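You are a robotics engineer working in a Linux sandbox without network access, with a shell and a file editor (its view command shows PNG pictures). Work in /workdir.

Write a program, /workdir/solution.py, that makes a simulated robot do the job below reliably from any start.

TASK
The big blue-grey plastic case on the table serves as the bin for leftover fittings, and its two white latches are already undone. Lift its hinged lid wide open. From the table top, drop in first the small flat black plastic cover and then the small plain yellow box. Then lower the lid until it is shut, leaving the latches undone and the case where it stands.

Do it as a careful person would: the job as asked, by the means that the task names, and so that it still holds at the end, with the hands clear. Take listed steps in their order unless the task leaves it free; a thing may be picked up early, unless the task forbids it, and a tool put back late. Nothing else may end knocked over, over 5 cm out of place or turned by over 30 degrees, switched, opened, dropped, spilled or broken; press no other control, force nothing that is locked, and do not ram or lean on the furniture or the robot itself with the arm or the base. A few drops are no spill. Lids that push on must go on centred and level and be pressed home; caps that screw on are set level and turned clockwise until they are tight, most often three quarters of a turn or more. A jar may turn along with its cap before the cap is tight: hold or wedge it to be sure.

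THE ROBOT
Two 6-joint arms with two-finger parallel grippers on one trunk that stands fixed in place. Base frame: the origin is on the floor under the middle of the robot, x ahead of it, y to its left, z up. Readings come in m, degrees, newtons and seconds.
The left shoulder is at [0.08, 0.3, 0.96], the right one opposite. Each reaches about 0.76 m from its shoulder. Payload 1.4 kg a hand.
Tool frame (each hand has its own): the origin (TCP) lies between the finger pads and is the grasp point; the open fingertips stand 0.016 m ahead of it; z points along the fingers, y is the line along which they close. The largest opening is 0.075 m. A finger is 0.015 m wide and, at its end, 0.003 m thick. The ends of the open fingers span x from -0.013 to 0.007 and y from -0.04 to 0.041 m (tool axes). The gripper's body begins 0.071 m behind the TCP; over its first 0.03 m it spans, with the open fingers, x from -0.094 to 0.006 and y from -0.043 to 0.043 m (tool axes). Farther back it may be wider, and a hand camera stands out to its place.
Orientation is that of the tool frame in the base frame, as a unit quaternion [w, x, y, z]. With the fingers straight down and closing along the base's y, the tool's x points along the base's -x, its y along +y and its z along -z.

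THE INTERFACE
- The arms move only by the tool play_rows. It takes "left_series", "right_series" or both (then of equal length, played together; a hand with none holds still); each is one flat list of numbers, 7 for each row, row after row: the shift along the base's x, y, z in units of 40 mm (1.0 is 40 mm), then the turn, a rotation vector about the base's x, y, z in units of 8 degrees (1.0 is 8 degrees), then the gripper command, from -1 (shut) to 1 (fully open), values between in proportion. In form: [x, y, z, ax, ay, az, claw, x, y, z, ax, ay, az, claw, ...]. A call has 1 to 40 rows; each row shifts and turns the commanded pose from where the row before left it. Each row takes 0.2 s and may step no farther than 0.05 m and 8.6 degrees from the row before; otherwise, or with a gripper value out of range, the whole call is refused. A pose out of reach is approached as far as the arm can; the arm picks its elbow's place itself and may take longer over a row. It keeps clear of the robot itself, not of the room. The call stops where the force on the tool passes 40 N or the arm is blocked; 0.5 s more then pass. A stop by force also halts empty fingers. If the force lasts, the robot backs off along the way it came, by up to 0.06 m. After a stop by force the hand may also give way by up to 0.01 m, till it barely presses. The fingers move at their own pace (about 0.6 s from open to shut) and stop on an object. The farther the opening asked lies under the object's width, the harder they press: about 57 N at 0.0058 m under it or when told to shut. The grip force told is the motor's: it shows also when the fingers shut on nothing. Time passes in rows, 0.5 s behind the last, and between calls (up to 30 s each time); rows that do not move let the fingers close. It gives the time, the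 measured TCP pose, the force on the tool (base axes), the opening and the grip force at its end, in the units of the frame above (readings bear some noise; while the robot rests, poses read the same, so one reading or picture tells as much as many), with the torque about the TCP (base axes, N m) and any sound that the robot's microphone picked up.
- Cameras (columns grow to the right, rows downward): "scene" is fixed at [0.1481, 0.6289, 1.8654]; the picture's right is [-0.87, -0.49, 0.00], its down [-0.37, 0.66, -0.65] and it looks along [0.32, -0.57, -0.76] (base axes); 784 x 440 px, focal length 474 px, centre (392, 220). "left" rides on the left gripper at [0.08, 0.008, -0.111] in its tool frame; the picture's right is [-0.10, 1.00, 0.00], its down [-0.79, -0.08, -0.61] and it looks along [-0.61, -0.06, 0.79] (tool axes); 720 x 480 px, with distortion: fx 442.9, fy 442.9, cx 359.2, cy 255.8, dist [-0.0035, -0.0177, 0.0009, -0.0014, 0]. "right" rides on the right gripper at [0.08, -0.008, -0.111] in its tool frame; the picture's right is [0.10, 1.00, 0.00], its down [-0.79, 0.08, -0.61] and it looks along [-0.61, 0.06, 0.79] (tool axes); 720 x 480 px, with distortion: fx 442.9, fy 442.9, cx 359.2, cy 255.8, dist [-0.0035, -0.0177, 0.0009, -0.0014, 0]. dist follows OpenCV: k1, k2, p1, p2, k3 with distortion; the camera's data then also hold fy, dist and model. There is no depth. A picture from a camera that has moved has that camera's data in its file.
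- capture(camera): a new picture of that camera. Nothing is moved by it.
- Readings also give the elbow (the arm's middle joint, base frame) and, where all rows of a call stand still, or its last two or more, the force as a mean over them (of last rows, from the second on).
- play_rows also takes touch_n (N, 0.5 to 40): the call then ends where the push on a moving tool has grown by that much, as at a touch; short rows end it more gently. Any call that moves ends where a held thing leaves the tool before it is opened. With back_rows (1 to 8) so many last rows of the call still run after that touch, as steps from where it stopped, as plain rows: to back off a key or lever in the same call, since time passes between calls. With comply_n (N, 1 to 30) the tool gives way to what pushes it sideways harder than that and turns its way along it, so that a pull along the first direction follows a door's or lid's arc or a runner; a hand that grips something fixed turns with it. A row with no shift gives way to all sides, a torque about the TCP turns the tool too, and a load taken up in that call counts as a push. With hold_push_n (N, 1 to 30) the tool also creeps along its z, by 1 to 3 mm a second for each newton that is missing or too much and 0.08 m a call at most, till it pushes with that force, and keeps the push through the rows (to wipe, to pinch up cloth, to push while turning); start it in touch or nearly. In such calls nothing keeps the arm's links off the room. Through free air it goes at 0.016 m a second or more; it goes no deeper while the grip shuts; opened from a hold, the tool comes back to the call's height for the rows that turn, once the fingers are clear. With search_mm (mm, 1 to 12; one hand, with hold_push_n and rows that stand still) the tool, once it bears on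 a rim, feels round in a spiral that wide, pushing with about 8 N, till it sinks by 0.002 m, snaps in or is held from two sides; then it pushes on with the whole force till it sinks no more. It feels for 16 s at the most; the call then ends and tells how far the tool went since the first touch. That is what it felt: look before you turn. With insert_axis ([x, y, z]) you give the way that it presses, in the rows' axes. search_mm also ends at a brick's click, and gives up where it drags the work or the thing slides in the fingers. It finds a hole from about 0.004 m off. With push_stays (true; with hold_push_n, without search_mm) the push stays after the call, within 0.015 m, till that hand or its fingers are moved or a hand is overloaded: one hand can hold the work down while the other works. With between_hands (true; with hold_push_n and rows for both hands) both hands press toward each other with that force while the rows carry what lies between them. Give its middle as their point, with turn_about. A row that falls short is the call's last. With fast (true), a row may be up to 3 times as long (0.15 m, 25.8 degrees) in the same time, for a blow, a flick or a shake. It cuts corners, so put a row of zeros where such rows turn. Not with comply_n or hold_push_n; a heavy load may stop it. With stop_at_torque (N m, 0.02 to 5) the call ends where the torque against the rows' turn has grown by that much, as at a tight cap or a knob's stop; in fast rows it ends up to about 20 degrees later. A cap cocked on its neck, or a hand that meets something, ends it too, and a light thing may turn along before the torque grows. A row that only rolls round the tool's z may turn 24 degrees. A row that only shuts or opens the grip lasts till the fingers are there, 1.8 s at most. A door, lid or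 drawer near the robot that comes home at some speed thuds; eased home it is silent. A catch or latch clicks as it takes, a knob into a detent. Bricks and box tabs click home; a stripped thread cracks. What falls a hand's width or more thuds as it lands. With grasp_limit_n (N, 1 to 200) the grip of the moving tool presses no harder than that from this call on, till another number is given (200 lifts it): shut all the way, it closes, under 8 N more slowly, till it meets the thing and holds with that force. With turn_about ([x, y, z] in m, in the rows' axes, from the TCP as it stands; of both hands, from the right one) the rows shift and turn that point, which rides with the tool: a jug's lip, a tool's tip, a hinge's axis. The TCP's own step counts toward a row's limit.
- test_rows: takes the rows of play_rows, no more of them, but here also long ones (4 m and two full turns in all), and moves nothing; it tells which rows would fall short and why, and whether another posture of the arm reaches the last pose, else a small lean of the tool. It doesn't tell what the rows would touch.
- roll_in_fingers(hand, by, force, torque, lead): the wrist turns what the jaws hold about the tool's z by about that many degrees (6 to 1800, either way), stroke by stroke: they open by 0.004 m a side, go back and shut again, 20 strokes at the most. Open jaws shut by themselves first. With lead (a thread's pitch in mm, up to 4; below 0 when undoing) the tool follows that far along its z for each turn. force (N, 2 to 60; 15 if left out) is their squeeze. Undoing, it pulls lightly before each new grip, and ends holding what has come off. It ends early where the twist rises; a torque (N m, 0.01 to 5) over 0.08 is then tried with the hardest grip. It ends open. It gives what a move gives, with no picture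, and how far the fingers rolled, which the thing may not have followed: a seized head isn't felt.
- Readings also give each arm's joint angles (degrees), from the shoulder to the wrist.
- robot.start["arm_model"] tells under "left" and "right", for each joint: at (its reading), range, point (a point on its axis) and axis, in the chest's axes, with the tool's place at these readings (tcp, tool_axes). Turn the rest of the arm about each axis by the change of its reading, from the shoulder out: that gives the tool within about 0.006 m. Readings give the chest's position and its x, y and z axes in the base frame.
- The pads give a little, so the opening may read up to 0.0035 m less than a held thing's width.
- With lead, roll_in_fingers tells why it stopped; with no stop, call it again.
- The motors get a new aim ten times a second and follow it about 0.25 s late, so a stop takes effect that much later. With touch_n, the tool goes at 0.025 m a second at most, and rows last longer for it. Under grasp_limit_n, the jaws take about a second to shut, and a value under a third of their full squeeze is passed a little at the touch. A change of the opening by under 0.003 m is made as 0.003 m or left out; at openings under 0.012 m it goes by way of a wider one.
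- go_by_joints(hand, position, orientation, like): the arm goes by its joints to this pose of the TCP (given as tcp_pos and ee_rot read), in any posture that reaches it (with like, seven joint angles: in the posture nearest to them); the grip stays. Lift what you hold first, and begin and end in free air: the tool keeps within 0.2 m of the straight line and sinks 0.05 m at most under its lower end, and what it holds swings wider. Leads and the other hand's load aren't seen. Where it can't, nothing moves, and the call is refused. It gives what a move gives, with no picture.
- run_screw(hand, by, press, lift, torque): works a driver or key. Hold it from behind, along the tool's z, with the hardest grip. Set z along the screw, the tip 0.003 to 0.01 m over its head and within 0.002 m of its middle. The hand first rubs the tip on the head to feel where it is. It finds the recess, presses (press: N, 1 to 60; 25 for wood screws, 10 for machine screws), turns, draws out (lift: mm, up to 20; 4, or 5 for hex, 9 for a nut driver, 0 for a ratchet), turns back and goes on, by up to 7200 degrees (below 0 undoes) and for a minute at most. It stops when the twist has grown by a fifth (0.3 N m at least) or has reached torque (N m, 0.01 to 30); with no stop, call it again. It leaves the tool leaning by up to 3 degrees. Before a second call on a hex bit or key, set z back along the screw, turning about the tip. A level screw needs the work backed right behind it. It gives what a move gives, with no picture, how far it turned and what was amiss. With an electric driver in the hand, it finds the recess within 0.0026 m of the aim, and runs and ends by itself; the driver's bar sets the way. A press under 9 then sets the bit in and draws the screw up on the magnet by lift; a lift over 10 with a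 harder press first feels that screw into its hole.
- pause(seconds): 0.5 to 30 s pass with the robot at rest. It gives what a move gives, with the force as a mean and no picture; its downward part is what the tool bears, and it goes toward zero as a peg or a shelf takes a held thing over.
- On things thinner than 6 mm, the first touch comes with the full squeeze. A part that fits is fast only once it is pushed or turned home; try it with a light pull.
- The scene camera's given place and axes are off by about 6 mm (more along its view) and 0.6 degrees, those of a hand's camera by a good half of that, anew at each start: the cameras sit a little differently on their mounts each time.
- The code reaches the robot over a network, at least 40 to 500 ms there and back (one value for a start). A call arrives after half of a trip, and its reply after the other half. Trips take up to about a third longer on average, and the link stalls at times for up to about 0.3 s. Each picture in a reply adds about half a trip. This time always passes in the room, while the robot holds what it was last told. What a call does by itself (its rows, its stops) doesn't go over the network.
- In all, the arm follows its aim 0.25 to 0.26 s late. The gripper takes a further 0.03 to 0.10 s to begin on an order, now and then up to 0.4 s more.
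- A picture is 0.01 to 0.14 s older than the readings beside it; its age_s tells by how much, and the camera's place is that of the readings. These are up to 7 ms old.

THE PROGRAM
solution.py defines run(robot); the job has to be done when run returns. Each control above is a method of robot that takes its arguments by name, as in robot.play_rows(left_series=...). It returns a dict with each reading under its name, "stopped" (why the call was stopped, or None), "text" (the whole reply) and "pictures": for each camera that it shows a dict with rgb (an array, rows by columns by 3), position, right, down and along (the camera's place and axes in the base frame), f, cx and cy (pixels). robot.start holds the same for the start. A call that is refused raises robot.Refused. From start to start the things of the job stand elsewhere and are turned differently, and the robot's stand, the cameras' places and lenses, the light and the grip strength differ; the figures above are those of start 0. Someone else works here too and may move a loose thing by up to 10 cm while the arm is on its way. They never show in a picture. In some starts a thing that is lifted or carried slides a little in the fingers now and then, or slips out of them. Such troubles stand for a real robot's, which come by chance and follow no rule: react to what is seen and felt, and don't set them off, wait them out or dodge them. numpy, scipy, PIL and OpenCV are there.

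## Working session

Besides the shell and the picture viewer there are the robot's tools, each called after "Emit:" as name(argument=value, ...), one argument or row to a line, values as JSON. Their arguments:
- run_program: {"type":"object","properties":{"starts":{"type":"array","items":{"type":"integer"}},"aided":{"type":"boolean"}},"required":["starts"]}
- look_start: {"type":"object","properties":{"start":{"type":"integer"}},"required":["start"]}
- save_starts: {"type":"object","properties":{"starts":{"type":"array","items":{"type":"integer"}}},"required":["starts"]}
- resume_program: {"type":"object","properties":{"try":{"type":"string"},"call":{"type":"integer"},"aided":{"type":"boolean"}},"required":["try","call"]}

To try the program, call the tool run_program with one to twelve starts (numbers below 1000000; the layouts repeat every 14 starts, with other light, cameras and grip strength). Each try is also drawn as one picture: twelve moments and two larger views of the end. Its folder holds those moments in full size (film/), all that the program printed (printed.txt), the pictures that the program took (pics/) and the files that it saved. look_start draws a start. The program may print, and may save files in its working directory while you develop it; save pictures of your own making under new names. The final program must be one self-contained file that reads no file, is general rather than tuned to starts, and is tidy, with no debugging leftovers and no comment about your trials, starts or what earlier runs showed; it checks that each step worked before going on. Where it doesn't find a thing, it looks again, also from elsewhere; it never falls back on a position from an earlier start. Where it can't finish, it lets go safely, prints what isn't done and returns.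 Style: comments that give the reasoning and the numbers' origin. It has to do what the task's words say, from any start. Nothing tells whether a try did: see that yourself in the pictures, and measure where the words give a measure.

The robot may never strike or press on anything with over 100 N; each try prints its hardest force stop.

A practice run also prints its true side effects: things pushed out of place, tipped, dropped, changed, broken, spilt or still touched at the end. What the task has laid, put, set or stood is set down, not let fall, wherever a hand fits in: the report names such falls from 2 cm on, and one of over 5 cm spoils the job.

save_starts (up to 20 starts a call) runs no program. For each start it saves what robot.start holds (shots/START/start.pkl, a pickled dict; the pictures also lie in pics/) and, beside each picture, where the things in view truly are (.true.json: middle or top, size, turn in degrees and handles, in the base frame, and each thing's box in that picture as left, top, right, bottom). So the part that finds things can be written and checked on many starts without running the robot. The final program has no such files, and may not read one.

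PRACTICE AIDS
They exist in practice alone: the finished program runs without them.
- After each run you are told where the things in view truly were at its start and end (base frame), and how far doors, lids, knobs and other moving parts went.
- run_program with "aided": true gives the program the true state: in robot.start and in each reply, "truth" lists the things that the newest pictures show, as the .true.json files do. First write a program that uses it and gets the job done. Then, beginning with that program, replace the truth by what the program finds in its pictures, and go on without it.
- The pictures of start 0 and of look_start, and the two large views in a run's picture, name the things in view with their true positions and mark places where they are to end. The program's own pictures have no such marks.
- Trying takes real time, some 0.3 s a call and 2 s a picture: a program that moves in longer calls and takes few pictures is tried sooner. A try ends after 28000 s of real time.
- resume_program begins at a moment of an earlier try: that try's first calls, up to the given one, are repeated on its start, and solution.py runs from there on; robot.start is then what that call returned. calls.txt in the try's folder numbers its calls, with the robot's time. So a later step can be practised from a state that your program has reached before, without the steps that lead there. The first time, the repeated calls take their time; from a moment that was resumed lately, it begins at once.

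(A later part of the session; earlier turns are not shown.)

View /workdir/dev/z.png

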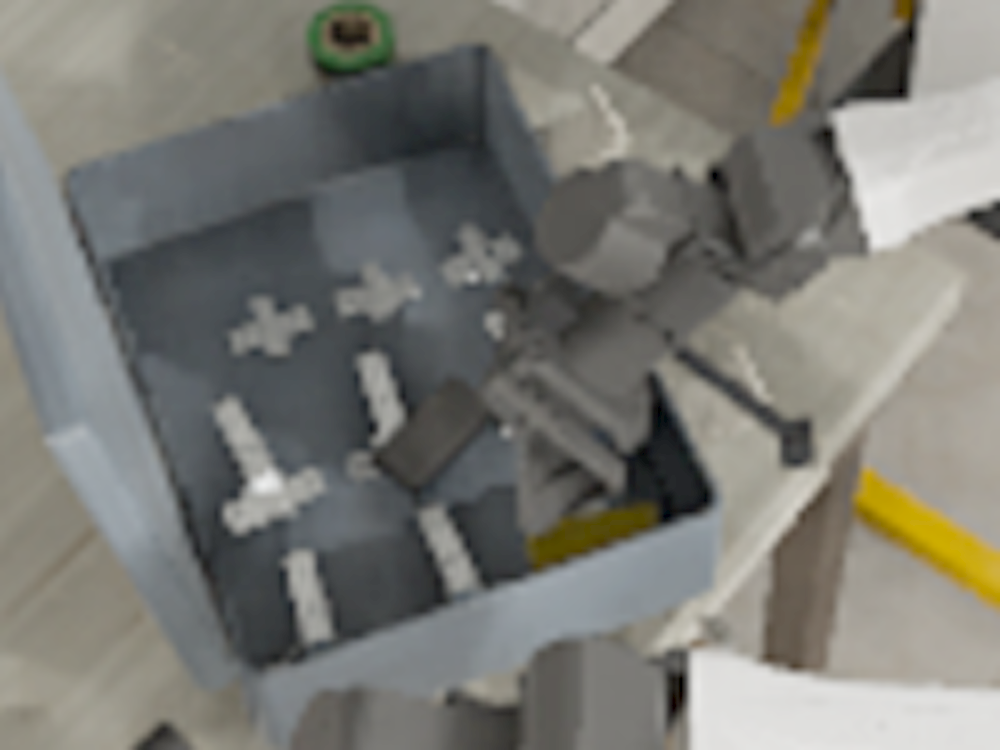

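```bash
cd /workdir; wc solution.py; sed -n 1,330p solution.py
```

```text
 1483  9231 72808 solution.py
"""Open the blue case, put in the black cover and then the yellow box, and shut the lid.

Seeing. The case and the two things are modelled as boxes, and their outlines are fitted to the
pictures. The hands truly lie some degrees from where they are read, so a Kalman filter estimates
the errors of joints and cameras along with the case's place, and each fine move follows a look
from the hand that makes it.

The lid. Only a tab at its front edge gives a hold on the shut lid, and no arm can follow that tab
all the way up. So one finger of the right hand lifts the tab a little, the left hand takes the
lid's side edge loosely between its fingers and swings it open. Shutting is the same backwards.

The things. Grasps, and places low in the case to let go at, are searched for among the poses that
the joints allow. A thing that has been moved or has slipped is looked for and taken again.

Lengths are in metres and angles in degrees, unless a comment says otherwise.
"""
import itertools
from collections import namedtuple
from contextlib import suppress
from functools import partial
from statistics import median_low

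import cv2
import numpy as np
from scipy.ndimage import map_coordinates
from scipy.spatial.transform import Rotation

X, Y, Z = np.eye(3)


class Trouble(Exception):
    """A step did not work."""


# ---------------------------------------------------------------- geometry

class Pose:
    """A rigid motion, or an array of them: a @ b chains two, and a(points) applies one."""

    def __init__(self, rot=np.eye(3), pos=(0, 0, 0)):
        self.rot, self.pos = np.asarray(rot, float), np.asarray(pos, float)
        if self.rot.shape[:-1] != self.pos.shape:
            self.pos = self.pos + np.zeros(self.rot.shape[:-1])
            self.rot = self.rot + np.zeros(self.pos.shape + (3,))

    def __getitem__(self, index):
        return Pose(self.rot[index], self.pos[index])

    def __matmul__(self, other):
        return Pose(self.rot @ other.rot, (self.rot @ other.pos[..., None])[..., 0] + self.pos)

    def __call__(self, points):
        pos = self.pos if np.ndim(points) == 1 else self.pos[..., None, :]
        return np.asarray(points) @ self.rot.swapaxes(-1, -2) + pos

    def inv(self):
        return Pose(self.rot.swapaxes(-1, -2)) @ Pose(pos=-self.pos)

    def moved(self, step):
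        """Shifted by step[:3] and turned by step[3:] about its own origin, in the outer axes."""
        turned = Rotation.from_rotvec(step[..., 3:], degrees=True).as_matrix() @ self.rot
        return Pose(turned, self.pos + step[..., :3])

    def step_to(self, other):
        turned = Rotation.from_matrix(other.rot @ self.rot.swapaxes(-1, -2)).as_rotvec(degrees=True)
        return np.concatenate([other.pos - self.pos, turned], -1)


def shift(x, y, z):
    return Pose(pos=np.stack(np.broadcast_arrays(x, y, z), -1))


def turn(axis, angle):
    cross, angle = np.cross(np.eye(3), axis), np.radians(angle)[..., None, None]
    return Pose(np.eye(3) + np.sin(angle) * cross + (1 - np.cos(angle)) * (cross @ cross))


def pointing(heading, lean, roll):
    """A tool that leans from straight down toward a compass heading, rolled about its own z."""
    return turn(Z, heading) @ turn(Y, 180 - lean) @ turn(Z, roll)


def yaw_of(pose):
    return np.degrees(np.arctan2(pose.rot[1, 0], pose.rot[0, 0]))


def combinations(*choices):
    """One flat array for each list of choices, which together hold every combination."""
    return [grid.ravel() for grid in np.meshgrid(*choices, indexing="ij")]


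# A box with half these sizes and edges rounded by `radius`. It is `marked` if it has the colour
# by which the thing is told from its surroundings.
Box = namedtuple("Box", "pose half radius marked", defaults=(0, False))


def box(xs, ys, zs, radius=0, marked=False):
    spans = np.sort([xs, ys, zs])
    return Box(shift(*spans.mean(1)), (spans[:, 1] - spans[:, 0]) / 2, radius, marked)


def placed(pose, boxes):
    return [b._replace(pose=pose @ b.pose) for b in boxes]


def surface(b):
    """Points of a box: its corners, and the middles of its edges, its faces and itself."""
    return b.pose(np.array(list(itertools.product((-1, 0, 1), repeat=3))) * b.half)


def distances(boxes, points, margins=0):
    """Each point's distance from the nearest box, less that box's margin; below zero inside one."""
    columns = np.ascontiguousarray(points.reshape(-1, 3).T)
    nearest = np.inf
    for b, margin in zip(boxes, np.broadcast_to(margins, len(boxes))):
        out = abs(b.pose.rot.T @ (columns - b.pose.pos[:, None])) - b.half[:, None]
        distance = np.linalg.norm(np.maximum(out, 0), axis=0) + np.minimum(out.max(0), 0)
        nearest = np.minimum(nearest, distance - margin)
    return nearest.reshape(points.shape[:-1])


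# ---------------------------------------------------------------- the things

# The sizes in this section are measured on the things themselves; where they stand is seen anew.
TABLE = 0.88

# `rests` holds the half sizes for each way in which a thing can rest, the upright one last: the
# cover is 80 x 40 x 16 mm and the box 78 x 42 x 30 mm. `contrast` is the step in its colour map
# between the thing and the table where the light suits it least.
Thing = namedtuple("Thing", "name colour rests radius contrast")
COVER = Thing("black cover", "black", ((0.04, 0.02, 0.008), (0.04, 0.008, 0.02)), 0.003, 0.7)
YELLOW_BOX = Thing("yellow box", "yellow",
                   ((0.039, 0.021, 0.015), (0.039, 0.015, 0.021), (0.021, 0.015, 0.039)), 0.002, 0.3)

# The case's frame stands on the table under its middle, with y from the latches to the hinge.
HINGE = np.array([0, 0.148, 0.101])
LID_STOP = 100                      # the lid opens no farther
INSIDE = np.array([0.187, 0.137])   # from the middle to the walls
CONTENTS = 0.025                    # height of the fittings that lie in it


def lid_pose(angle):
    return shift(*HINGE) @ turn(X, -angle) @ shift(*-HINGE)


def case_body():
    """The blue tub, its white label, and the two white latches, which stand out when undone."""
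    boxes = [box((-0.195, 0.195), (-0.144, 0.144), (0, 0.1), 0.005, True),
             box((-0.044, 0.044), (-0.1455, -0.14), (0.0265, 0.05))]
    undone = shift(0, -0.146, 0.074) @ turn(X, 80)
    for xs in ((-0.1325, -0.088), (0.088, 0.1325)):
        boxes += placed(undone, [box(xs, (-0.008, 0.001), (-0.003, 0.055), 0.001),
                                 box(xs, (-0.023, 0.0105), (0.052, 0.058), 0.001)])
    return boxes


def case_lid(angle):
    """The blue lid, and the tab that stands out 16 mm from its front edge."""
    return placed(lid_pose(angle), [box((-0.197, 0.197), (-0.144, 0.146), (0.104, 0.1245), 0.006, True),
                                    box((-0.0415, 0.0415), (-0.1605, -0.138), (0.108, 0.118), 0.004)])


def open_case(angle):
    """The case with four walls in place of the solid tub, for a hand that reaches into it."""
    walls = [box((side * INSIDE[0], side * 0.195), (-0.145, 0.145), (0, 0.1)) for side in (-1, 1)]
    walls += [box((-0.195, 0.195), (side * INSIDE[1], side * 0.145), (0, 0.1)) for side in (-1, 1)]
    return walls + case_body()[1:] + case_lid(angle)


# The table with all that stands on it within reach, but for the case: nothing there is 10 cm high.
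CLUTTER = box((0, 2), (-2, 2), (0, TABLE + 0.1))


# ---------------------------------------------------------------- the arms' build

# From the robot's arm model. The joints are counted here as heading, shoulder, elbow and wrist
# pitch (each from straight on), sideways tilt and roll. The limits lie a few degrees inside the
# true ones, and the elbow never straightens, where the arm could not follow a row.
BASES = {"left": np.array([0.06, 0.3, 0.96]), "right": np.array([0.06, -0.3, 0.96])}
SHOULDER_OUT = 0.02
LINKS = np.array([0.264, 0.2522, 0.074])
WRIST_TO_TCP = np.array([0.0442, 0, 0.1663])
JOINT_LOW = np.array([-140, -85, 22, -71, -84, -114])
JOINT_HIGH = np.array([140, 115, 157, 99, 84, 114])

# From the gripper's description, in the tool's axes.
OPENING = 0.075
FINGERTIP = 0.016
CAMERA = np.array([0.08, 0, -0.111])
# Sections of a finger, which widens from its given tip to the given body: z, least x, thickness.
FINGER = np.array([(0.016, -0.009, 0.003), (0, -0.014, 0.007), (-0.02, -0.028, 0.012),
                   (-0.04, -0.055, 0.017), (-0.062, -0.094, 0.023)])


def arm_points(hand, q):
    """Shoulder, elbow, end of the forearm and wrist."""
    pitch = np.radians(np.cumsum(q[..., 1:4], -1))
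    links = LINKS[:, None] * np.stack([np.sin(pitch), 0 * pitch, np.cos(pitch)], -1)
    return BASES[hand] + turn(Z, q[..., 0])(np.cumsum(np.insert(links, 0, SHOULDER_OUT * X, -2), -2))


def forward(hand, q):
    """The tool's pose for these joint angles."""
    wrist = turn(Z, q[..., 0]) @ turn(Y, q[..., 1:4].sum(-1)) @ turn(X, -q[..., 4]) @ turn(Z, q[..., 5])
    return Pose(wrist.rot, arm_points(hand, q)[..., -1, :]) @ shift(*WRIST_TO_TCP)


def inverse(hand, pose):
    """Joint angles for a tool pose. Out of reach they come with a straight elbow."""
    x, y, z = np.moveaxis(pose(-WRIST_TO_TCP) - BASES[hand], -1, 0)
    heading = np.arctan2(y, x)
    tool = turn(Z, -np.degrees(heading)) @ pose
    ahead, aside, upward = np.moveaxis(tool.rot[..., 2], -1, 0)
    pitch, side = np.arctan2(ahead, upward) % (2 * np.pi), np.arcsin(np.clip(aside, -1, 1))
    upper, fore, last = LINKS
    out, up = np.hypot(x, y) - SHOULDER_OUT - last * np.sin(pitch), z - last * np.cos(pitch)
    elbow = np.arccos(np.clip((out**2 + up**2 - upper**2 - fore**2) / (2 * upper * fore), -1, 1))
    shoulder = np.arctan2(out, up) - np.arctan2(fore * np.sin(elbow), upper + fore * np.cos(elbow))
    rest = (turn(X, np.degrees(side)) @ turn(Y, -np.degrees(pitch)) @ tool).rot
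    roll = np.arctan2(rest[..., 1, 0], rest[..., 0, 0])
    return np.degrees(np.stack([heading, shoulder, elbow, pitch - shoulder - elbow, side, roll], -1))


def joint_room(q):
    return np.minimum(q - JOINT_LOW, JOINT_HIGH - q).min(-1)


def finger_points(opening, side):
    return np.array([(x, side * (opening / 2 + y), z) for z, back, thick in FINGER
                     for x in np.linspace(back, 0.007, 2 + int(-back / 0.02)) for y in (0, thick)])


def hand_points(opening):
    """Points on the fingers, the gripper's body, and the camera with its bracket."""
    body = itertools.product(np.linspace(-0.094, 0.006, 5), (-0.045, 0, 0.045), (-0.071, -0.1))
    camera = CAMERA + 0.02 * np.r_[np.eye(3), -np.eye(3), [(-1.5, 0, 0), (-3, 0, 0)]]
    return np.vstack([finger_points(opening, -1), finger_points(opening, 1), list(body), camera])


def link_ends(hand, q):
    """The arm's middle line, from the shoulder to the gripper's motor."""
    return np.concatenate([arm_points(hand, q), forward(hand, q)([(-0.044, 0, -0.12)])], -2)


def arm_parts(hand, q, opening, from_own_camera):
    """Clouds of points whose convex hulls cover the arm in a picture."""
    tool = forward(hand, q)
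    if from_own_camera:
        rail = box((-0.09, 0.009), (-0.065, 0.065), (-0.085, -0.06))
        return [tool(finger_points(opening, side)) for side in (-1, 1)] + [tool(surface(rail))]
    ends, ball = link_ends(hand, q), 0.05 * np.r_[np.eye(3), -np.eye(3)]
    return [tool(hand_points(opening))] + [np.r_[a + ball, b + ball] for a, b in zip(ends, ends[1:])]


def arm_boxes(hand, q):
    """The arm as an obstacle to the other one; the robot keeps their middles about 0.15 apart."""
    ends = np.r_[link_ends(hand, q), [forward(hand, q).pos]]
    return [Box(Pose(Rotation.align_vectors([b - a], [Z])[0].as_matrix(), (a + b) / 2),
                0.1 + np.linalg.norm(b - a) / 2 * Z) for a, b in zip(ends, ends[1:])]


# ---------------------------------------------------------------- pictures

def colour_maps(rgb):
    """For each colour sought, a map that steps up by about 1 from the table onto such a thing.

    Blue and black are logarithms, so that the brightness of the light drops out; the 12 grey
    levels that are added keep the grain of dark parts small. Yellow pales in bright light, so its
    lack of blue is steadier in grey levels: 30 to 140 of them, against the table's 15 at most.
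    Black plastic is some 8 % bluer than a shadow on the table, which can be just as dark."""
    levels = cv2.GaussianBlur(rgb.astype(np.float32), (0, 0), 0.8) + 12
    red, green, blue = levels.transpose(2, 0, 1)
    grey = (blue < 1.2 * red) & (green > np.median(green))  # table, walls and floor show the cast
    if grey.any():
        levels = levels / np.median(levels[grey] / green[grey, None], 0)
    red, green, blue = levels.transpose(2, 0, 1)
    bluish = np.clip(np.log(blue / red), -0.12, 0.3) / 0.25
    coolness = np.clip(cv2.GaussianBlur(np.log(blue**2 / red / green) / 2, (0, 0), 1.2), -0.07, 0.04)
    dark_grey = np.log(levels.min(2) / levels.max(2) ** 2) / 0.6
    return {"blue": bluish,
            "dark blue": bluish - 0.6 * np.log(red),
            "yellow": np.clip((np.minimum(red, green) - blue - 8) / 70, 0, 1),
            "black": dark_grey + 9 * coolness}


class View:
    """A picture without distortion. `free` marks where the robot does not hide the scene."""

    def __init__(self, picture, name, q):
        self.name, self.q = name, q
        axes = np.array([picture["right"], picture["down"], picture["along"]]).T
        self.pose = self.told = Pose(Rotation.from_matrix(axes).as_matrix(), picture["position"])
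        self.focal = np.array([picture["f"], picture.get("fy", picture["f"])])
        self.centre = np.array([picture["cx"], picture["cy"]]) - 0.5  # arrays count pixel centres
        rgb = np.asarray(picture["rgb"])
        if "dist" in picture:
            lens = np.r_[np.c_[np.diag(self.focal), self.centre], [Z]]
            maps = cv2.initUndistortRectifyMap(lens, np.array(picture["dist"], float), None, lens,
                                               rgb.shape[1::-1], cv2.CV_32FC1)
            rgb = cv2.remap(rgb, *maps, cv2.INTER_LINEAR, borderMode=cv2.BORDER_REPLICATE)
        self.maps = colour_maps(rgb)
        self.free = np.pad(np.ones(np.subtract(rgb.shape[:2], 2), np.float32), 1)

    def project(self, points):
        seen = self.pose.inv()(points)
        return seen[..., :2] / np.maximum(seen[..., 2:], 1e-3) * self.focal + self.centre

    def hide(self, points):
        """Mask the hull of these points, and 6 pixels round it."""
        if self.pose.inv()(points)[:, 2].max() > 0.02:
            hull = cv2.convexHull(np.clip(self.project(points), -5e3, 5e3).astype(np.int32))
            cv2.fillConvexPoly(self.free, hull, 0)
            cv2.polylines(self.free, [hull], True, 0, 12)

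    def shows(self, pixels):
        return sample(self.free, pixels) > 0.99


def sample(image, pixels):
    return map_coordinates(image, [pixels[..., 1], pixels[..., 0]], order=1, mode="nearest")


def ray_depths(boxes, eye, targets):
    """For each box, how far along each ray (1 is at its target) the ray enters it."""
    depths = []
    for b in boxes:
        start, way = b.pose.inv()(eye), (targets - eye) @ b.pose.rot + 1e-12
        half = b.half - 0.3 * b.radius  # a sharp box that reaches as far as the rounded edges do
        ends = np.array([(-half - start) / way, (half - start) / way])
        enter, leave = ends.min(0).max(-1), ends.max(0).min(-1)
```

Emit:
run_program(
  starts=[4000,4001,4002,4003,4004,4005,4006],
)

```text
start 4000: the program ran to its end; ended at 451 s after 163 calls; force stops 0; side effects: none; picture: runs/031_start4000/film.png
truly, at the start (base frame, m): hinge case lid middle [0.57, 0.209, 0.994], turned to -0.0 degrees (shut 0.0, open 100.0); stay cover middle [0.481, -0.072, 0.888], turned 144.0 degrees; hinge case middle [0.57, 0.21, 0.93], turned -30.0 degrees; bit box middle [0.41, 0.04, 0.919], turned -180.0 degrees; hinge case left latch middle [0.384, 0.107, 0.952], turned to 80.0 degrees (shut 0.0, open 80.0); socket parts drawer middle [0.524, 0.207, 0.749], slid to 0.0 (shut 0.0, open 0.372); hinge case right latch middle [0.574, -0.003, 0.952], turned to 80.0 degrees (shut 0.0, open 80.0); pipe bender lever middle [0.532, 0.642, 0.945], turned to 0.0 degrees (shut 0.0, open 100.0); small wall unit middle [0.41, -0.63, 0.725], turned -90.0 degrees; last length of the pipe in the bender middle [0.58, 0.624, 0.92], turned to 0.0 degrees (shut 0.0, open 30.0); breakers drawer middle [0.524, 0.662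, 0.749], slid to 0.0 (shut 0.0, open 0.372)
truly, at the end (base frame, m): hinge case lid middle [0.57, 0.209, 0.994], turned to -0.0 degrees (shut 0.0, open 100.0); stay cover middle [0.505, 0.205, 0.901], turned 149.0 degrees; hinge case middle [0.57, 0.21, 0.93], turned -30.0 degrees; bit box middle [0.63, 0.244, 0.905], turned -127.0 degrees; cup hinge middle [0.509, 0.352, 0.895], turned -36.0 degrees; cup hinge middle [0.464, 0.274, 0.895], turned -28.0 degrees; cup hinge middle [0.419, 0.196, 0.895], turned -29.0 degrees; pipe bender lever middle [0.532, 0.642, 0.945], turned to 0.0 degrees (shut 0.0, open 100.0); last length of the pipe in the bender middle [0.58, 0.624, 0.92], turned to 0.0 degrees (shut 0.0, open 30.0); hinge case left latch middle [0.384, 0.108, 0.952], turned to 80.0 degrees (shut 0.0, open 80.0); cup hinge middle [0.613, 0.294, 0.895], turned -22.0 degrees; cup hinge middle [0.568, 0.215, 0.895], turned -35.0 degrees; small wall unit middle [0.41, -0.63, 0.725], turned -90.0 degrees; cup hinge middle [0.522, 0.135, 0.895], turned -32.0 degrees
truly, parts that move: hinge case lid turns from 0 (shut) to 100 (open) degrees: -0 at the start, -0 to 96.8 on the way, -0 at the end; hinge case left latch turns from 0 (shut) to 80 (open) degrees: 80 at the start, 80 to 80 on the way, 80 at the end; socket parts drawer slides from 0 (shut) to 372 (open) mm: 0 at the start, 0 to 0 on the way, 0 at the end; hinge case right latch turns from 0 (shut) to 80 (open) degrees: 80 at the start, 80 to 80 on the way, 80 at the end; pipe bender lever turns from 0 (shut) to 100 (open) degrees: 0 at the start, 0 to 0 on the way, 0 at the end; last length of the pipe in the bender turns from 0 (shut) to 30 (open) degrees: 0 at the start, 0 to 0 on the way, 0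 at the end; breakers drawer slides from 0 (shut) to 372 (open) mm: 0 at the start, 0 to 0 on the way, 0 at the end; pipe bender roller turns from 0 (shut) to 360 (open) degrees: 0 at the start, 0 to 0 on the way, 0 at the end
The black cover is not where it was seen.
Done: the cover and the box are in the case, and its lid is shut.

start 4001: the program ran to its end; ended at 388 s after 149 calls; force stops 0; side effects: none; picture: runs/031_start4001/film.png
truly, at the start (base frame, m): hinge case lid middle [0.57, 0.159, 0.994], turned to -0.0 degrees (shut 0.0, open 100.0); stay cover middle [0.396, -0.117, 0.888], turned 13.0 degrees; hinge case middle [0.57, 0.16, 0.93], turned -30.0 degrees; bit box middle [0.41, -0.01, 0.919], turned -180.0 degrees; hinge case right latch middle [0.574, -0.053, 0.952], turned to 80.0 degrees (shut 0.0, open 80.0); pipe bender lever middle [0.532, 0.592, 0.945], turned to 0.0 degrees (shut 0.0, open 100.0); hinge case left latch middle [0.384, 0.057, 0.952], turned to 80.0 degrees (shut 0.0, open 80.0); socket parts drawer middle [0.524, 0.157, 0.749], slid to 0.0 (shut 0.0, open 0.372); last length of the pipe in the bender middle [0.58, 0.574, 0.92], turned to 0.0 degrees (shut 0.0, open 30.0); breakers drawer middle [0.524, 0.612, 0.749], slid to 0.0 (shut 0.0, open 0.372); fourth length of the pipe in the bender middle [0.58, 0.658, 0.92], turned to 0.0 degrees (shut 0.0, open 23.0); small wall unit middle [0.41, -0.68, 0.725], turned -90.0 degrees; third length of the pipe in the bender middle [0.58, 0.681, 0.92], turned to 0.0 degrees (shut 0.0, open 23.0)
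truly, at the end (base frame, m): hinge case lid middle [0.57, 0.159, 0.994], turned to -0.0 degrees (shut 0.0, open 100.0); stay cover middle [0.543, 0.131, 0.904], turned -72.0 degrees; hinge case middle [0.57, 0.16, 0.93], turned -30.0 degrees; bit box middle [0.478, 0.157, 0.912], turned 174.0 degrees; pipe bender lever middle [0.532, 0.592, 0.945], turned to 0.0 degrees (shut 0.0, open 100.0); cup hinge middle [0.509, 0.302, 0.895], turned -36.0 degrees; cup hinge middle [0.464, 0.224, 0.895], turned -28.0 degrees; last length of the pipe in the bender middle [0.58, 0.574, 0.92], turned to 0.0 degrees (shut 0.0, open 30.0); cup hinge middle [0.419, 0.145, 0.895], turned -30.0 degrees; fourth length of the pipe in the bender middle [0.58, 0.658, 0.92], turned to 0.0 degrees (shut 0.0, open 23.0); third length of the pipe in the bender middle [0.58, 0.681, 0.92], turned to 0.0 degrees (shut 0.0, open 23.0); cup hinge middle [0.612, 0.242, 0.895], turned -24.0 degrees; hinge case left latch middle [0.384, 0.058, 0.952], turned to 80.0 degrees (shut 0.0, open 80.0); breakers drawer middle [0.524, 0.612, 0.749], slid to 0.0 (shut 0.0, open 0.372); cup hinge middle [0.568, 0.165, 0.895], turned -35.0 degrees; small wall unit middle [0.41, -0.68, 0.725], turned -90.0 degrees
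truly, parts that move: hinge case lid turns from 0 (shut) to 100 (open) degrees: -0 at the start, -0 to 97.8 on the way, -0 at the end; hinge case right latch turns from 0 (shut) to 80 (open) degrees: 80 at the start, 80 to 80 on the way, 80 at the end; pipe bender lever turns from 0 (shut) to 100 (open) degrees: 0 at the start, 0 to 0 on the way, 0 at the end; hinge case left latch turns from 0 (shut) to 80 (open) degrees: 80 at the start, 80 to 80 on the way, 80 at the end; socket parts drawer slides from 0 (shut) to 372 (open) mm: 0 at the start, 0 to 0 on the way, 0 at the end; last length of the pipe in the bender turns from 0 (shut) to 30 (open) degrees: 0 at the start, 0 to 0 on the way, 0 at the end; breakers drawer slides from 0 (shut) to 372 (open) mm: 0 at the start, 0 to 0 on the way, 0 at the end; fourth length of the pipe in the bender turns from 0 (shut) to 23 (open) degrees: 0 at the start, 0 to 0 on the way, 0 at the end
Done: the cover and the box are in the case, and its lid is shut.

start 4002: the program ran to its end; ended at 400 s after 151 calls; force stops 0; side effects: none; picture: runs/031_start4002/film.png
truly, at the start (base frame, m): hinge case lid middle [0.57, 0.159, 0.994], turned to -0.0 degrees (shut 0.0, open 100.0); stay cover middle [0.432, -0.131, 0.888], turned -17.0 degrees; hinge case middle [0.57, 0.16, 0.93], turned -30.0 degrees; bit box middle [0.41, -0.01, 0.919], turned -180.0 degrees; hinge case right latch middle [0.574, -0.053, 0.952], turned to 80.0 degrees (shut 0.0, open 80.0); pipe bender lever middle [0.532, 0.592, 0.945], turned to 0.0 degrees (shut 0.0, open 100.0); hinge case left latch middle [0.384, 0.057, 0.952], turned to 80.0 degrees (shut 0.0, open 80.0); socket parts drawer middle [0.524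, 0.157, 0.749], slid to 0.0 (shut 0.0, open 0.372); last length of the pipe in the bender middle [0.58, 0.574, 0.92], turned to 0.0 degrees (shut 0.0, open 30.0); breakers drawer middle [0.524, 0.612, 0.749], slid to 0.0 (shut 0.0, open 0.372); small wall unit middle [0.41, -0.68, 0.725], turned -90.0 degrees
truly, at the end (base frame, m): hinge case lid middle [0.571, 0.159, 0.994], turned to -0.0 degrees (shut 0.0, open 100.0); stay cover middle [0.585, 0.102, 0.898], turned -33.0 degrees; hinge case middle [0.571, 0.16, 0.93], turned -30.0 degrees; bit box middle [0.465, 0.157, 0.912], turned 149.0 degrees; pipe bender lever middle [0.532, 0.592, 0.945], turned to 0.0 degrees (shut 0.0, open 100.0); cup hinge middle [0.51, 0.302, 0.895], turned -36.0 degrees; cup hinge middle [0.465, 0.223, 0.895], turned -28.0 degrees; last length of the pipe in the bender middle [0.58, 0.574, 0.92], turned to 0.0 degrees (shut 0.0, open 30.0); cup hinge middle [0.614, 0.241, 0.895], turned -24.0 degrees; hinge case left latch middle [0.385, 0.057, 0.952], turned to 80.0 degrees (shut 0.0, open 80.0); cup hinge middle [0.569, 0.164, 0.895], turned -35.0 degrees; small wall unit middle [0.41, -0.68, 0.725], turned -90.0 degrees
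truly, parts that move: hinge case lid turns from 0 (shut) to 100 (open) degrees: -0 at the start, -0 to 97.1 on the way, -0 at the end; hinge case right latch turns from 0 (shut) to 80 (open) degrees: 80 at the start, 80 to 80 on the way, 80 at the end; pipe bender lever turns from 0 (shut) to 100 (open) degrees: 0 at the start, 0 to 0 on the way, 0 at the end; hinge case left latch turns from 0 (shut) to 80 (open) degrees: 80 at the start, 80 to 80 on the way, 80 at the end; socket parts drawer slides from 0 (shut) to 372 (open) mm: 0 at the start, 0 to 0 on the way, 0 at the end; last length of the pipe in the bender turns from 0 (shut) to 30 (open) degrees: 0 at the start, 0 to 0 on the way, 0 at the end; breakers drawer slides from 0 (shut) to 372 (open) mm: 0 at the start, 0 to 0 on the way, 0 at the end
Done: the cover and the box are in the case, and its lid is shut.

start 4003: the program ran to its end; ended at 373 s after 140 calls; force stops 0; side effects: none; picture: runs/031_start4003/film.png
truly, at the start (base frame, m): hinge case lid middle [0.57, 0.109, 0.994], turned to -0.0 degrees (shut 0.0, open 100.0); stay cover middle [0.407, -0.181, 0.888], turned -144.0 degrees; hinge case middle [0.57, 0.11, 0.93], turned -30.0 degrees; bit box middle [0.41, -0.06, 0.919], turned -180.0 degrees; hinge case right latch middle [0.574, -0.103, 0.952], turned to 80.0 degrees (shut 0.0, open 80.0); hinge case left latch middle [0.384, 0.007, 0.952], turned to 80.0 degrees (shut 0.0, open 80.0); socket parts drawer middle [0.524, 0.107, 0.749], slid to 0.0 (shut 0.0, open 0.372); pipe bender lever middle [0.532, 0.542, 0.945], turned to 0.0 degrees (shut 0.0, open 100.0); last length of the pipe in the bender middle [0.58, 0.524, 0.92], turned to 0.0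 degrees (shut 0.0, open 30.0); breakers drawer middle [0.524, 0.562, 0.749], slid to 0.0 (shut 0.0, open 0.372); fourth length of the pipe in the bender middle [0.58, 0.608, 0.92], turned to 0.0 degrees (shut 0.0, open 23.0); third length of the pipe in the bender middle [0.58, 0.631, 0.92], turned to 0.0 degrees (shut 0.0, open 23.0); insulating tape middle [0.79, -0.11, 0.889], turned -90.0 degrees
truly, at the end (base frame, m): hinge case lid middle [0.57, 0.109, 0.994], turned to -0.0 degrees (shut 0.0, open 100.0); stay cover middle [0.47, 0.127, 0.893], turned -28.0 degrees; hinge case middle [0.57, 0.11, 0.93], turned -30.0 degrees; bit box middle [0.545, 0.08, 0.907], turned 62.0 degrees; pipe bender lever middle [0.532, 0.542, 0.945], turned to 0.0 degrees (shut 0.0, open 100.0); last length of the pipe in the bender middle [0.58, 0.524, 0.92], turned to 0.0 degrees (shut 0.0, open 30.0); cup hinge middle [0.509, 0.252, 0.895], turned -36.0 degrees; fourth length of the pipe in the bender middle [0.58, 0.608, 0.92], turned to 0.0 degrees (shut 0.0, open 23.0); cup hinge middle [0.464, 0.174, 0.895], turned -29.0 degrees; third length of the pipe in the bender middle [0.58, 0.631, 0.92], turned to 0.0 degrees (shut 0.0, open 23.0); cup hinge middle [0.419, 0.096, 0.895], turned -29.0 degrees; cup hinge middle [0.612, 0.191, 0.895], turned -24.0 degrees
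truly, parts that move: hinge case lid turns from 0 (shut) to 100 (open) degrees: -0 at the start, -0 to 97.7 on the way, -0 at the end; hinge case right latch turns from 0 (shut) to 80 (open) degrees: 80 at the start, 80 to 80 on the way, 80 at the end; hinge case left latch turns from 0 (shut) to 80 (open) degrees: 80 at the start, 80 to 80 on the way, 80 at the end; socket parts drawer slides from 0 (shut) to 372 (open) mm: 0 at the start, 0 to 0 on the way, 0 at the end; pipe bender lever turns from 0 (shut) to 100 (open) degrees: 0 at the start, 0 to 0 on the way, 0 at the end; last length of the pipe in the bender turns from 0 (shut) to 30 (open) degrees: 0 at the start, 0 to 0 on the way, 0 at the end; breakers drawer slides from 0 (shut) to 372 (open) mm: 0 at the start, 0 to 0 on the way, 0 at the end; fourth length of the pipe in the bender turns from 0 (shut) to 23 (open) degrees: 0 at the start, 0 to 0 on the way, 0 at the end
Done: the cover and the box are in the case, and its lid is shut.

start 4004: the program ran to its end; ended at 337 s after 145 calls; force stops 0; side effects: none; picture: runs/031_start4004/film.png
truly, at the start (base frame, m): hinge case lid middle [0.57, 0.109, 0.994], turned to -0.0 degrees (shut 0.0, open 100.0); stay cover middle [0.384, -0.188, 0.888], turned 175.0 degrees; hinge case middle [0.57, 0.11, 0.93], turned -30.0 degrees; bit box middle [0.41, -0.06, 0.919], turned -180.0 degrees; hinge case right latch middle [0.574, -0.103, 0.952], turned to 80.0 degrees (shut 0.0, open 80.0); hinge case left latch middle [0.384, 0.007, 0.952], turned to 80.0 degrees (shut 0.0, open 80.0); socket parts drawer middle [0.524, 0.107, 0.749], slid to 0.0 (shut 0.0, open 0.372); pipe bender lever middle [0.532, 0.542, 0.945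], turned to 0.0 degrees (shut 0.0, open 100.0); breakers drawer middle [0.524, 0.562, 0.749], slid to 0.0 (shut 0.0, open 0.372); insulating tape middle [0.79, -0.11, 0.889], turned -90.0 degrees
truly, at the end (base frame, m): hinge case lid middle [0.57, 0.109, 0.994], turned to -0.0 degrees (shut 0.0, open 100.0); stay cover middle [0.577, 0.075, 0.902], turned 145.0 degrees; hinge case middle [0.57, 0.11, 0.93], turned -30.0 degrees; bit box middle [0.485, 0.102, 0.911], turned 163.0 degrees; pipe bender lever middle [0.532, 0.542, 0.945], turned to 0.0 degrees (shut 0.0, open 100.0); cup hinge middle [0.509, 0.252, 0.895], turned -36.0 degrees; cup hinge middle [0.465, 0.175, 0.895], turned -27.0 degrees; cup hinge middle [0.418, 0.095, 0.895], turned -30.0 degrees
truly, parts that move: hinge case lid turns from 0 (shut) to 100 (open) degrees: -0 at the start, -0 to 94.6 on the way, -0 at the end; hinge case right latch turns from 0 (shut) to 80 (open) degrees: 80 at the start, 80 to 80 on the way, 80 at the end; hinge case left latch turns from 0 (shut) to 80 (open) degrees: 80 at the start, 80 to 80 on the way, 80 at the end; socket parts drawer slides from 0 (shut) to 372 (open) mm: 0 at the start, 0 to 0 on the way, 0 at the end; pipe bender lever turns from 0 (shut) to 100 (open) degrees: 0 at the start, 0 to 0 on the way, 0 at the end; breakers drawer slides from 0 (shut) to 372 (open) mm: 0 at the start, 0 to 0 on the way, 0 at the end; pipe bender roller turns from 0 (shut) to 360 (open) degrees: 0 at the start, 0 to 0 on the way, 0 at the end
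Done: the cover and the box are in the case, and its lid is shut.

start 4005: the program ran to its end; ended at 421 s after 149 calls; force stops 0; side effects: none; picture: runs/031_start4005/film.png
truly, at the start (base frame, m): hinge case lid middle [0.57, 0.159, 0.994], turned to -0.0 degrees (shut 0.0, open 100.0); stay cover middle [0.373, -0.121, 0.888], turned 72.0 degrees; hinge case middle [0.57, 0.16, 0.93], turned -30.0 degrees; bit box middle [0.41, -0.01, 0.919], turned -180.0 degrees; hinge case right latch middle [0.574, -0.053, 0.952], turned to 80.0 degrees (shut 0.0, open 80.0); pipe bender lever middle [0.532, 0.592, 0.945], turned to 0.0 degrees (shut 0.0, open 100.0); hinge case left latch middle [0.384, 0.057, 0.952], turned to 80.0 degrees (shut 0.0, open 80.0); socket parts drawer middle [0.524, 0.157, 0.749], slid to 0.0 (shut 0.0, open 0.372); last length of the pipe in the bender middle [0.58, 0.574, 0.92], turned to 0.0 degrees (shut 0.0, open 30.0); breakers drawer middle [0.524, 0.612, 0.749], slid to 0.0 (shut 0.0, open 0.372); fourth length of the pipe in the bender middle [0.58, 0.658, 0.92], turned to 0.0 degrees (shut 0.0, open 23.0); small wall unit middle [0.41, -0.68, 0.725], turned -90.0 degrees; third length of the pipe in the bender middle [0.58, 0.681, 0.92], turned to 0.0 degrees (shut 0.0, open 23.0); second length of the pipe in the bender middle [0.58, 0.705, 0.92], turned to 0.0 degrees (shut 0.0, open 23.0)
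truly, at the end (base frame, m): hinge case lid middle [0.572, 0.158, 0.994], turned to -0.0 degrees (shut 0.0, open 100.0); stay cover middle [0.557, 0.116, 0.9], turned -21.0 degrees; hinge case middle [0.573, 0.159, 0.93], turned -30.0 degrees; bit box middle [0.608, 0.078, 0.912], turned -38.0 degrees; pipe bender lever middle [0.532, 0.592, 0.945], turned to 0.0 degrees (shut 0.0, open 100.0); cup hinge middle [0.512, 0.301, 0.895], turned -36.0 degrees; cup hinge middle [0.466, 0.223, 0.895], turned -28.0 degrees; last length of the pipe in the bender middle [0.58, 0.574, 0.92], turned to 0.0 degrees (shut 0.0, open 30.0); cup hinge middle [0.421, 0.145, 0.895], turned -29.0 degrees; fourth length of the pipe in the bender middle [0.58, 0.658, 0.92], turned to 0.0 degrees (shut 0.0, open 23.0); third length of the pipe in the bender middle [0.58, 0.681, 0.92], turned to 0.0 degrees (shut 0.0, open 23.0); second length of the pipe in the bender middle [0.58, 0.705, 0.92], turned to 0.0 degrees (shut 0.0, open 23.0); cup hinge middle [0.615, 0.241, 0.895], turned -24.0 degrees; hinge case left latch middle [0.387, 0.056, 0.952], turned to 80.0 degrees (shut 0.0, open 80.0); cup hinge middle [0.571, 0.164, 0.895], turned -35.0 degrees; small wall unit middle [0.41, -0.68, 0.725], turned -90.0 degrees
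truly, parts that move: hinge case lid turns from 0 (shut) to 100 (open) degrees: -0 at the start, -0 to 97.2 on the way, -0 at the end; hinge case right latch turns from 0 (shut) to 80 (open) degrees: 80 at the start, 80 to 80 on the way, 80 at the end; pipe bender lever turns from 0 (shut) to 100 (open) degrees: 0 at the start, 0 to 0 on the way, 0 at the end; hinge case left latch turns from 0 (shut) to 80 (open) degrees: 80 at the start, 80 to 80 on the way, 80 at the end; socket parts drawer slides from 0 (shut) to 372 (open) mm: 0 at the start, 0 to 0 on the way, 0 at the end; last length of the pipe in the bender turns from 0 (shut) to 30 (open) degrees: 0 at the start, 0 to 0 on the way, 0 at the end; breakers drawer slides from 0 (shut) to 372 (open) mm: 0 at the start, 0 to 0 on the way, 0 at the end; fourth length of the pipe in the bender turns from 0 (shut) to 23 (open) degrees: 0 at the start, 0 to 0 on the way, 0 at the end
Done: the cover and the box are in the case, and its lid is shut.

start 4006: the program ran to its end; ended at 466 s after 175 calls; force stops 0; side effects: none; picture: runs/031_start4006/film.png
truly, at the start (base frame, m): hinge case lid middle [0.57, 0.159, 0.994], turned to -0.0 degrees (shut 0.0, open 100.0); stay cover middle [0.396, -0.116, 0.888], turned 12.0 degrees; hinge case middle [0.57, 0.16, 0.93], turned -30.0 degrees; bit box middle [0.41, -0.01, 0.919], turned -180.0 degrees; hinge case right latch middle [0.574, -0.053, 0.952], turned to 80.0 degrees (shut 0.0, open 80.0); pipe bender lever middle [0.532, 0.592, 0.945], turned to 0.0 degrees (shut 0.0, open 100.0); hinge case left latch middle [0.384, 0.057, 0.952], turned to 80.0 degrees (shut 0.0, open 80.0); socket parts drawer middle [0.524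, 0.157, 0.749], slid to 0.0 (shut 0.0, open 0.372); last length of the pipe in the bender middle [0.58, 0.574, 0.92], turned to 0.0 degrees (shut 0.0, open 30.0); breakers drawer middle [0.524, 0.612, 0.749], slid to 0.0 (shut 0.0, open 0.372); fourth length of the pipe in the bender middle [0.58, 0.658, 0.92], turned to 0.0 degrees (shut 0.0, open 23.0); small wall unit middle [0.41, -0.68, 0.725], turned -90.0 degrees; third length of the pipe in the bender middle [0.58, 0.681, 0.92], turned to 0.0 degrees (shut 0.0, open 23.0); second length of the pipe in the bender middle [0.58, 0.705, 0.92], turned to 0.0 degrees (shut 0.0, open 23.0)
truly, at the end (base frame, m): hinge case lid middle [0.57, 0.16, 0.994], turned to -0.0 degrees (shut 0.0, open 100.0); stay cover middle [0.498, 0.122, 0.907], turned -107.0 degrees; hinge case middle [0.571, 0.16, 0.93], turned -30.0 degrees; bit box middle [0.712, 0.167, 0.911], turned -120.0 degrees; pipe bender lever middle [0.532, 0.592, 0.945], turned to 0.0 degrees (shut 0.0, open 100.0); cup hinge middle [0.51, 0.302, 0.895], turned -36.0 degrees; cup hinge middle [0.464, 0.224, 0.895], turned -28.0 degrees; last length of the pipe in the bender middle [0.58, 0.574, 0.92], turned to 0.0 degrees (shut 0.0, open 30.0); cup hinge middle [0.419, 0.146, 0.895], turned -29.0 degrees; fourth length of the pipe in the bender middle [0.58, 0.658, 0.92], turned to 0.0 degrees (shut 0.0, open 23.0); third length of the pipe in the bender middle [0.58, 0.681, 0.92], turned to 0.0 degrees (shut 0.0, open 23.0); second length of the pipe in the bender middle [0.58, 0.705, 0.92], turned to 0.0 degrees (shut 0.0, open 23.0); cup hinge middle [0.613, 0.241, 0.895], turned -24.0 degrees; hinge case left latch middle [0.384, 0.058, 0.952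], turned to 80.0 degrees (shut 0.0, open 80.0); cup hinge middle [0.568, 0.165, 0.895], turned -35.0 degrees; small wall unit middle [0.41, -0.68, 0.725], turned -90.0 degrees
truly, parts that move: hinge case lid turns from 0 (shut) to 100 (open) degrees: -0 at the start, -0 to 95.3 on the way, -0 at the end; hinge case right latch turns from 0 (shut) to 80 (open) degrees: 80 at the start, 80 to 80 on the way, 80 at the end; pipe bender lever turns from 0 (shut) to 100 (open) degrees: 0 at the start, 0 to 0 on the way, 0 at the end; hinge case left latch turns from 0 (shut) to 80 (open) degrees: 80 at the start, 80 to 80 on the way, 80 at the end; socket parts drawer slides from 0 (shut) to 372 (open) mm: 0 at the start, 0 to 0 on the way, 0 at the end; last length of the pipe in the bender turns from 0 (shut) to 30 (open) degrees: 0 at the start, 0 to 0 on the way, 0 at the end; breakers drawer slides from 0 (shut) to 372 (open) mm: 0 at the start, 0 to 0 on the way, 0 at the end; fourth length of the pipe in the bender turns from 0 (shut) to 23 (open) degrees: 0 at the start, 0 to 0 on the way, 0 at the end
Trouble: the right arm was stopped: stopped in row 10 (right hand): the held thing left the tool; the commanded pose is now the measured one.
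Done: the cover and the box are in the case, and its lid is shut.
```

```bash
cd /workdir; R=runs/031_start4006; ls $R/pics | grep png | tr '\n' ' '; echo; grep -n -i -v "play_rows$\|pause$\|capture$" $R/calls.txt | head; ls $R/film
```

```text
000_left.png 000_right.png 000_scene.png 007_scene.png 011_right.png 015_left.png 019_left.png 024_right.png 028_right.png 040_left.png 059_scene.png 063_right.png 069_left.png 074_right.png 078_right.png 085_left.png 109_right.png 114_left.png 120_right.png 141_scene.png 144_right.png 149_left.png 154_left.png 172_right.png 177_left.png 188_right.png 191_right.png 208_scene.png 211_right.png 
00_0s.png
01_22s.png
02_45s.png
03_65s.png
04_93s.png
05_120s.png
06_162s.png
07_211s.png
08_271s.png
09_312s.png
10_404s.png
11_466s.png
```

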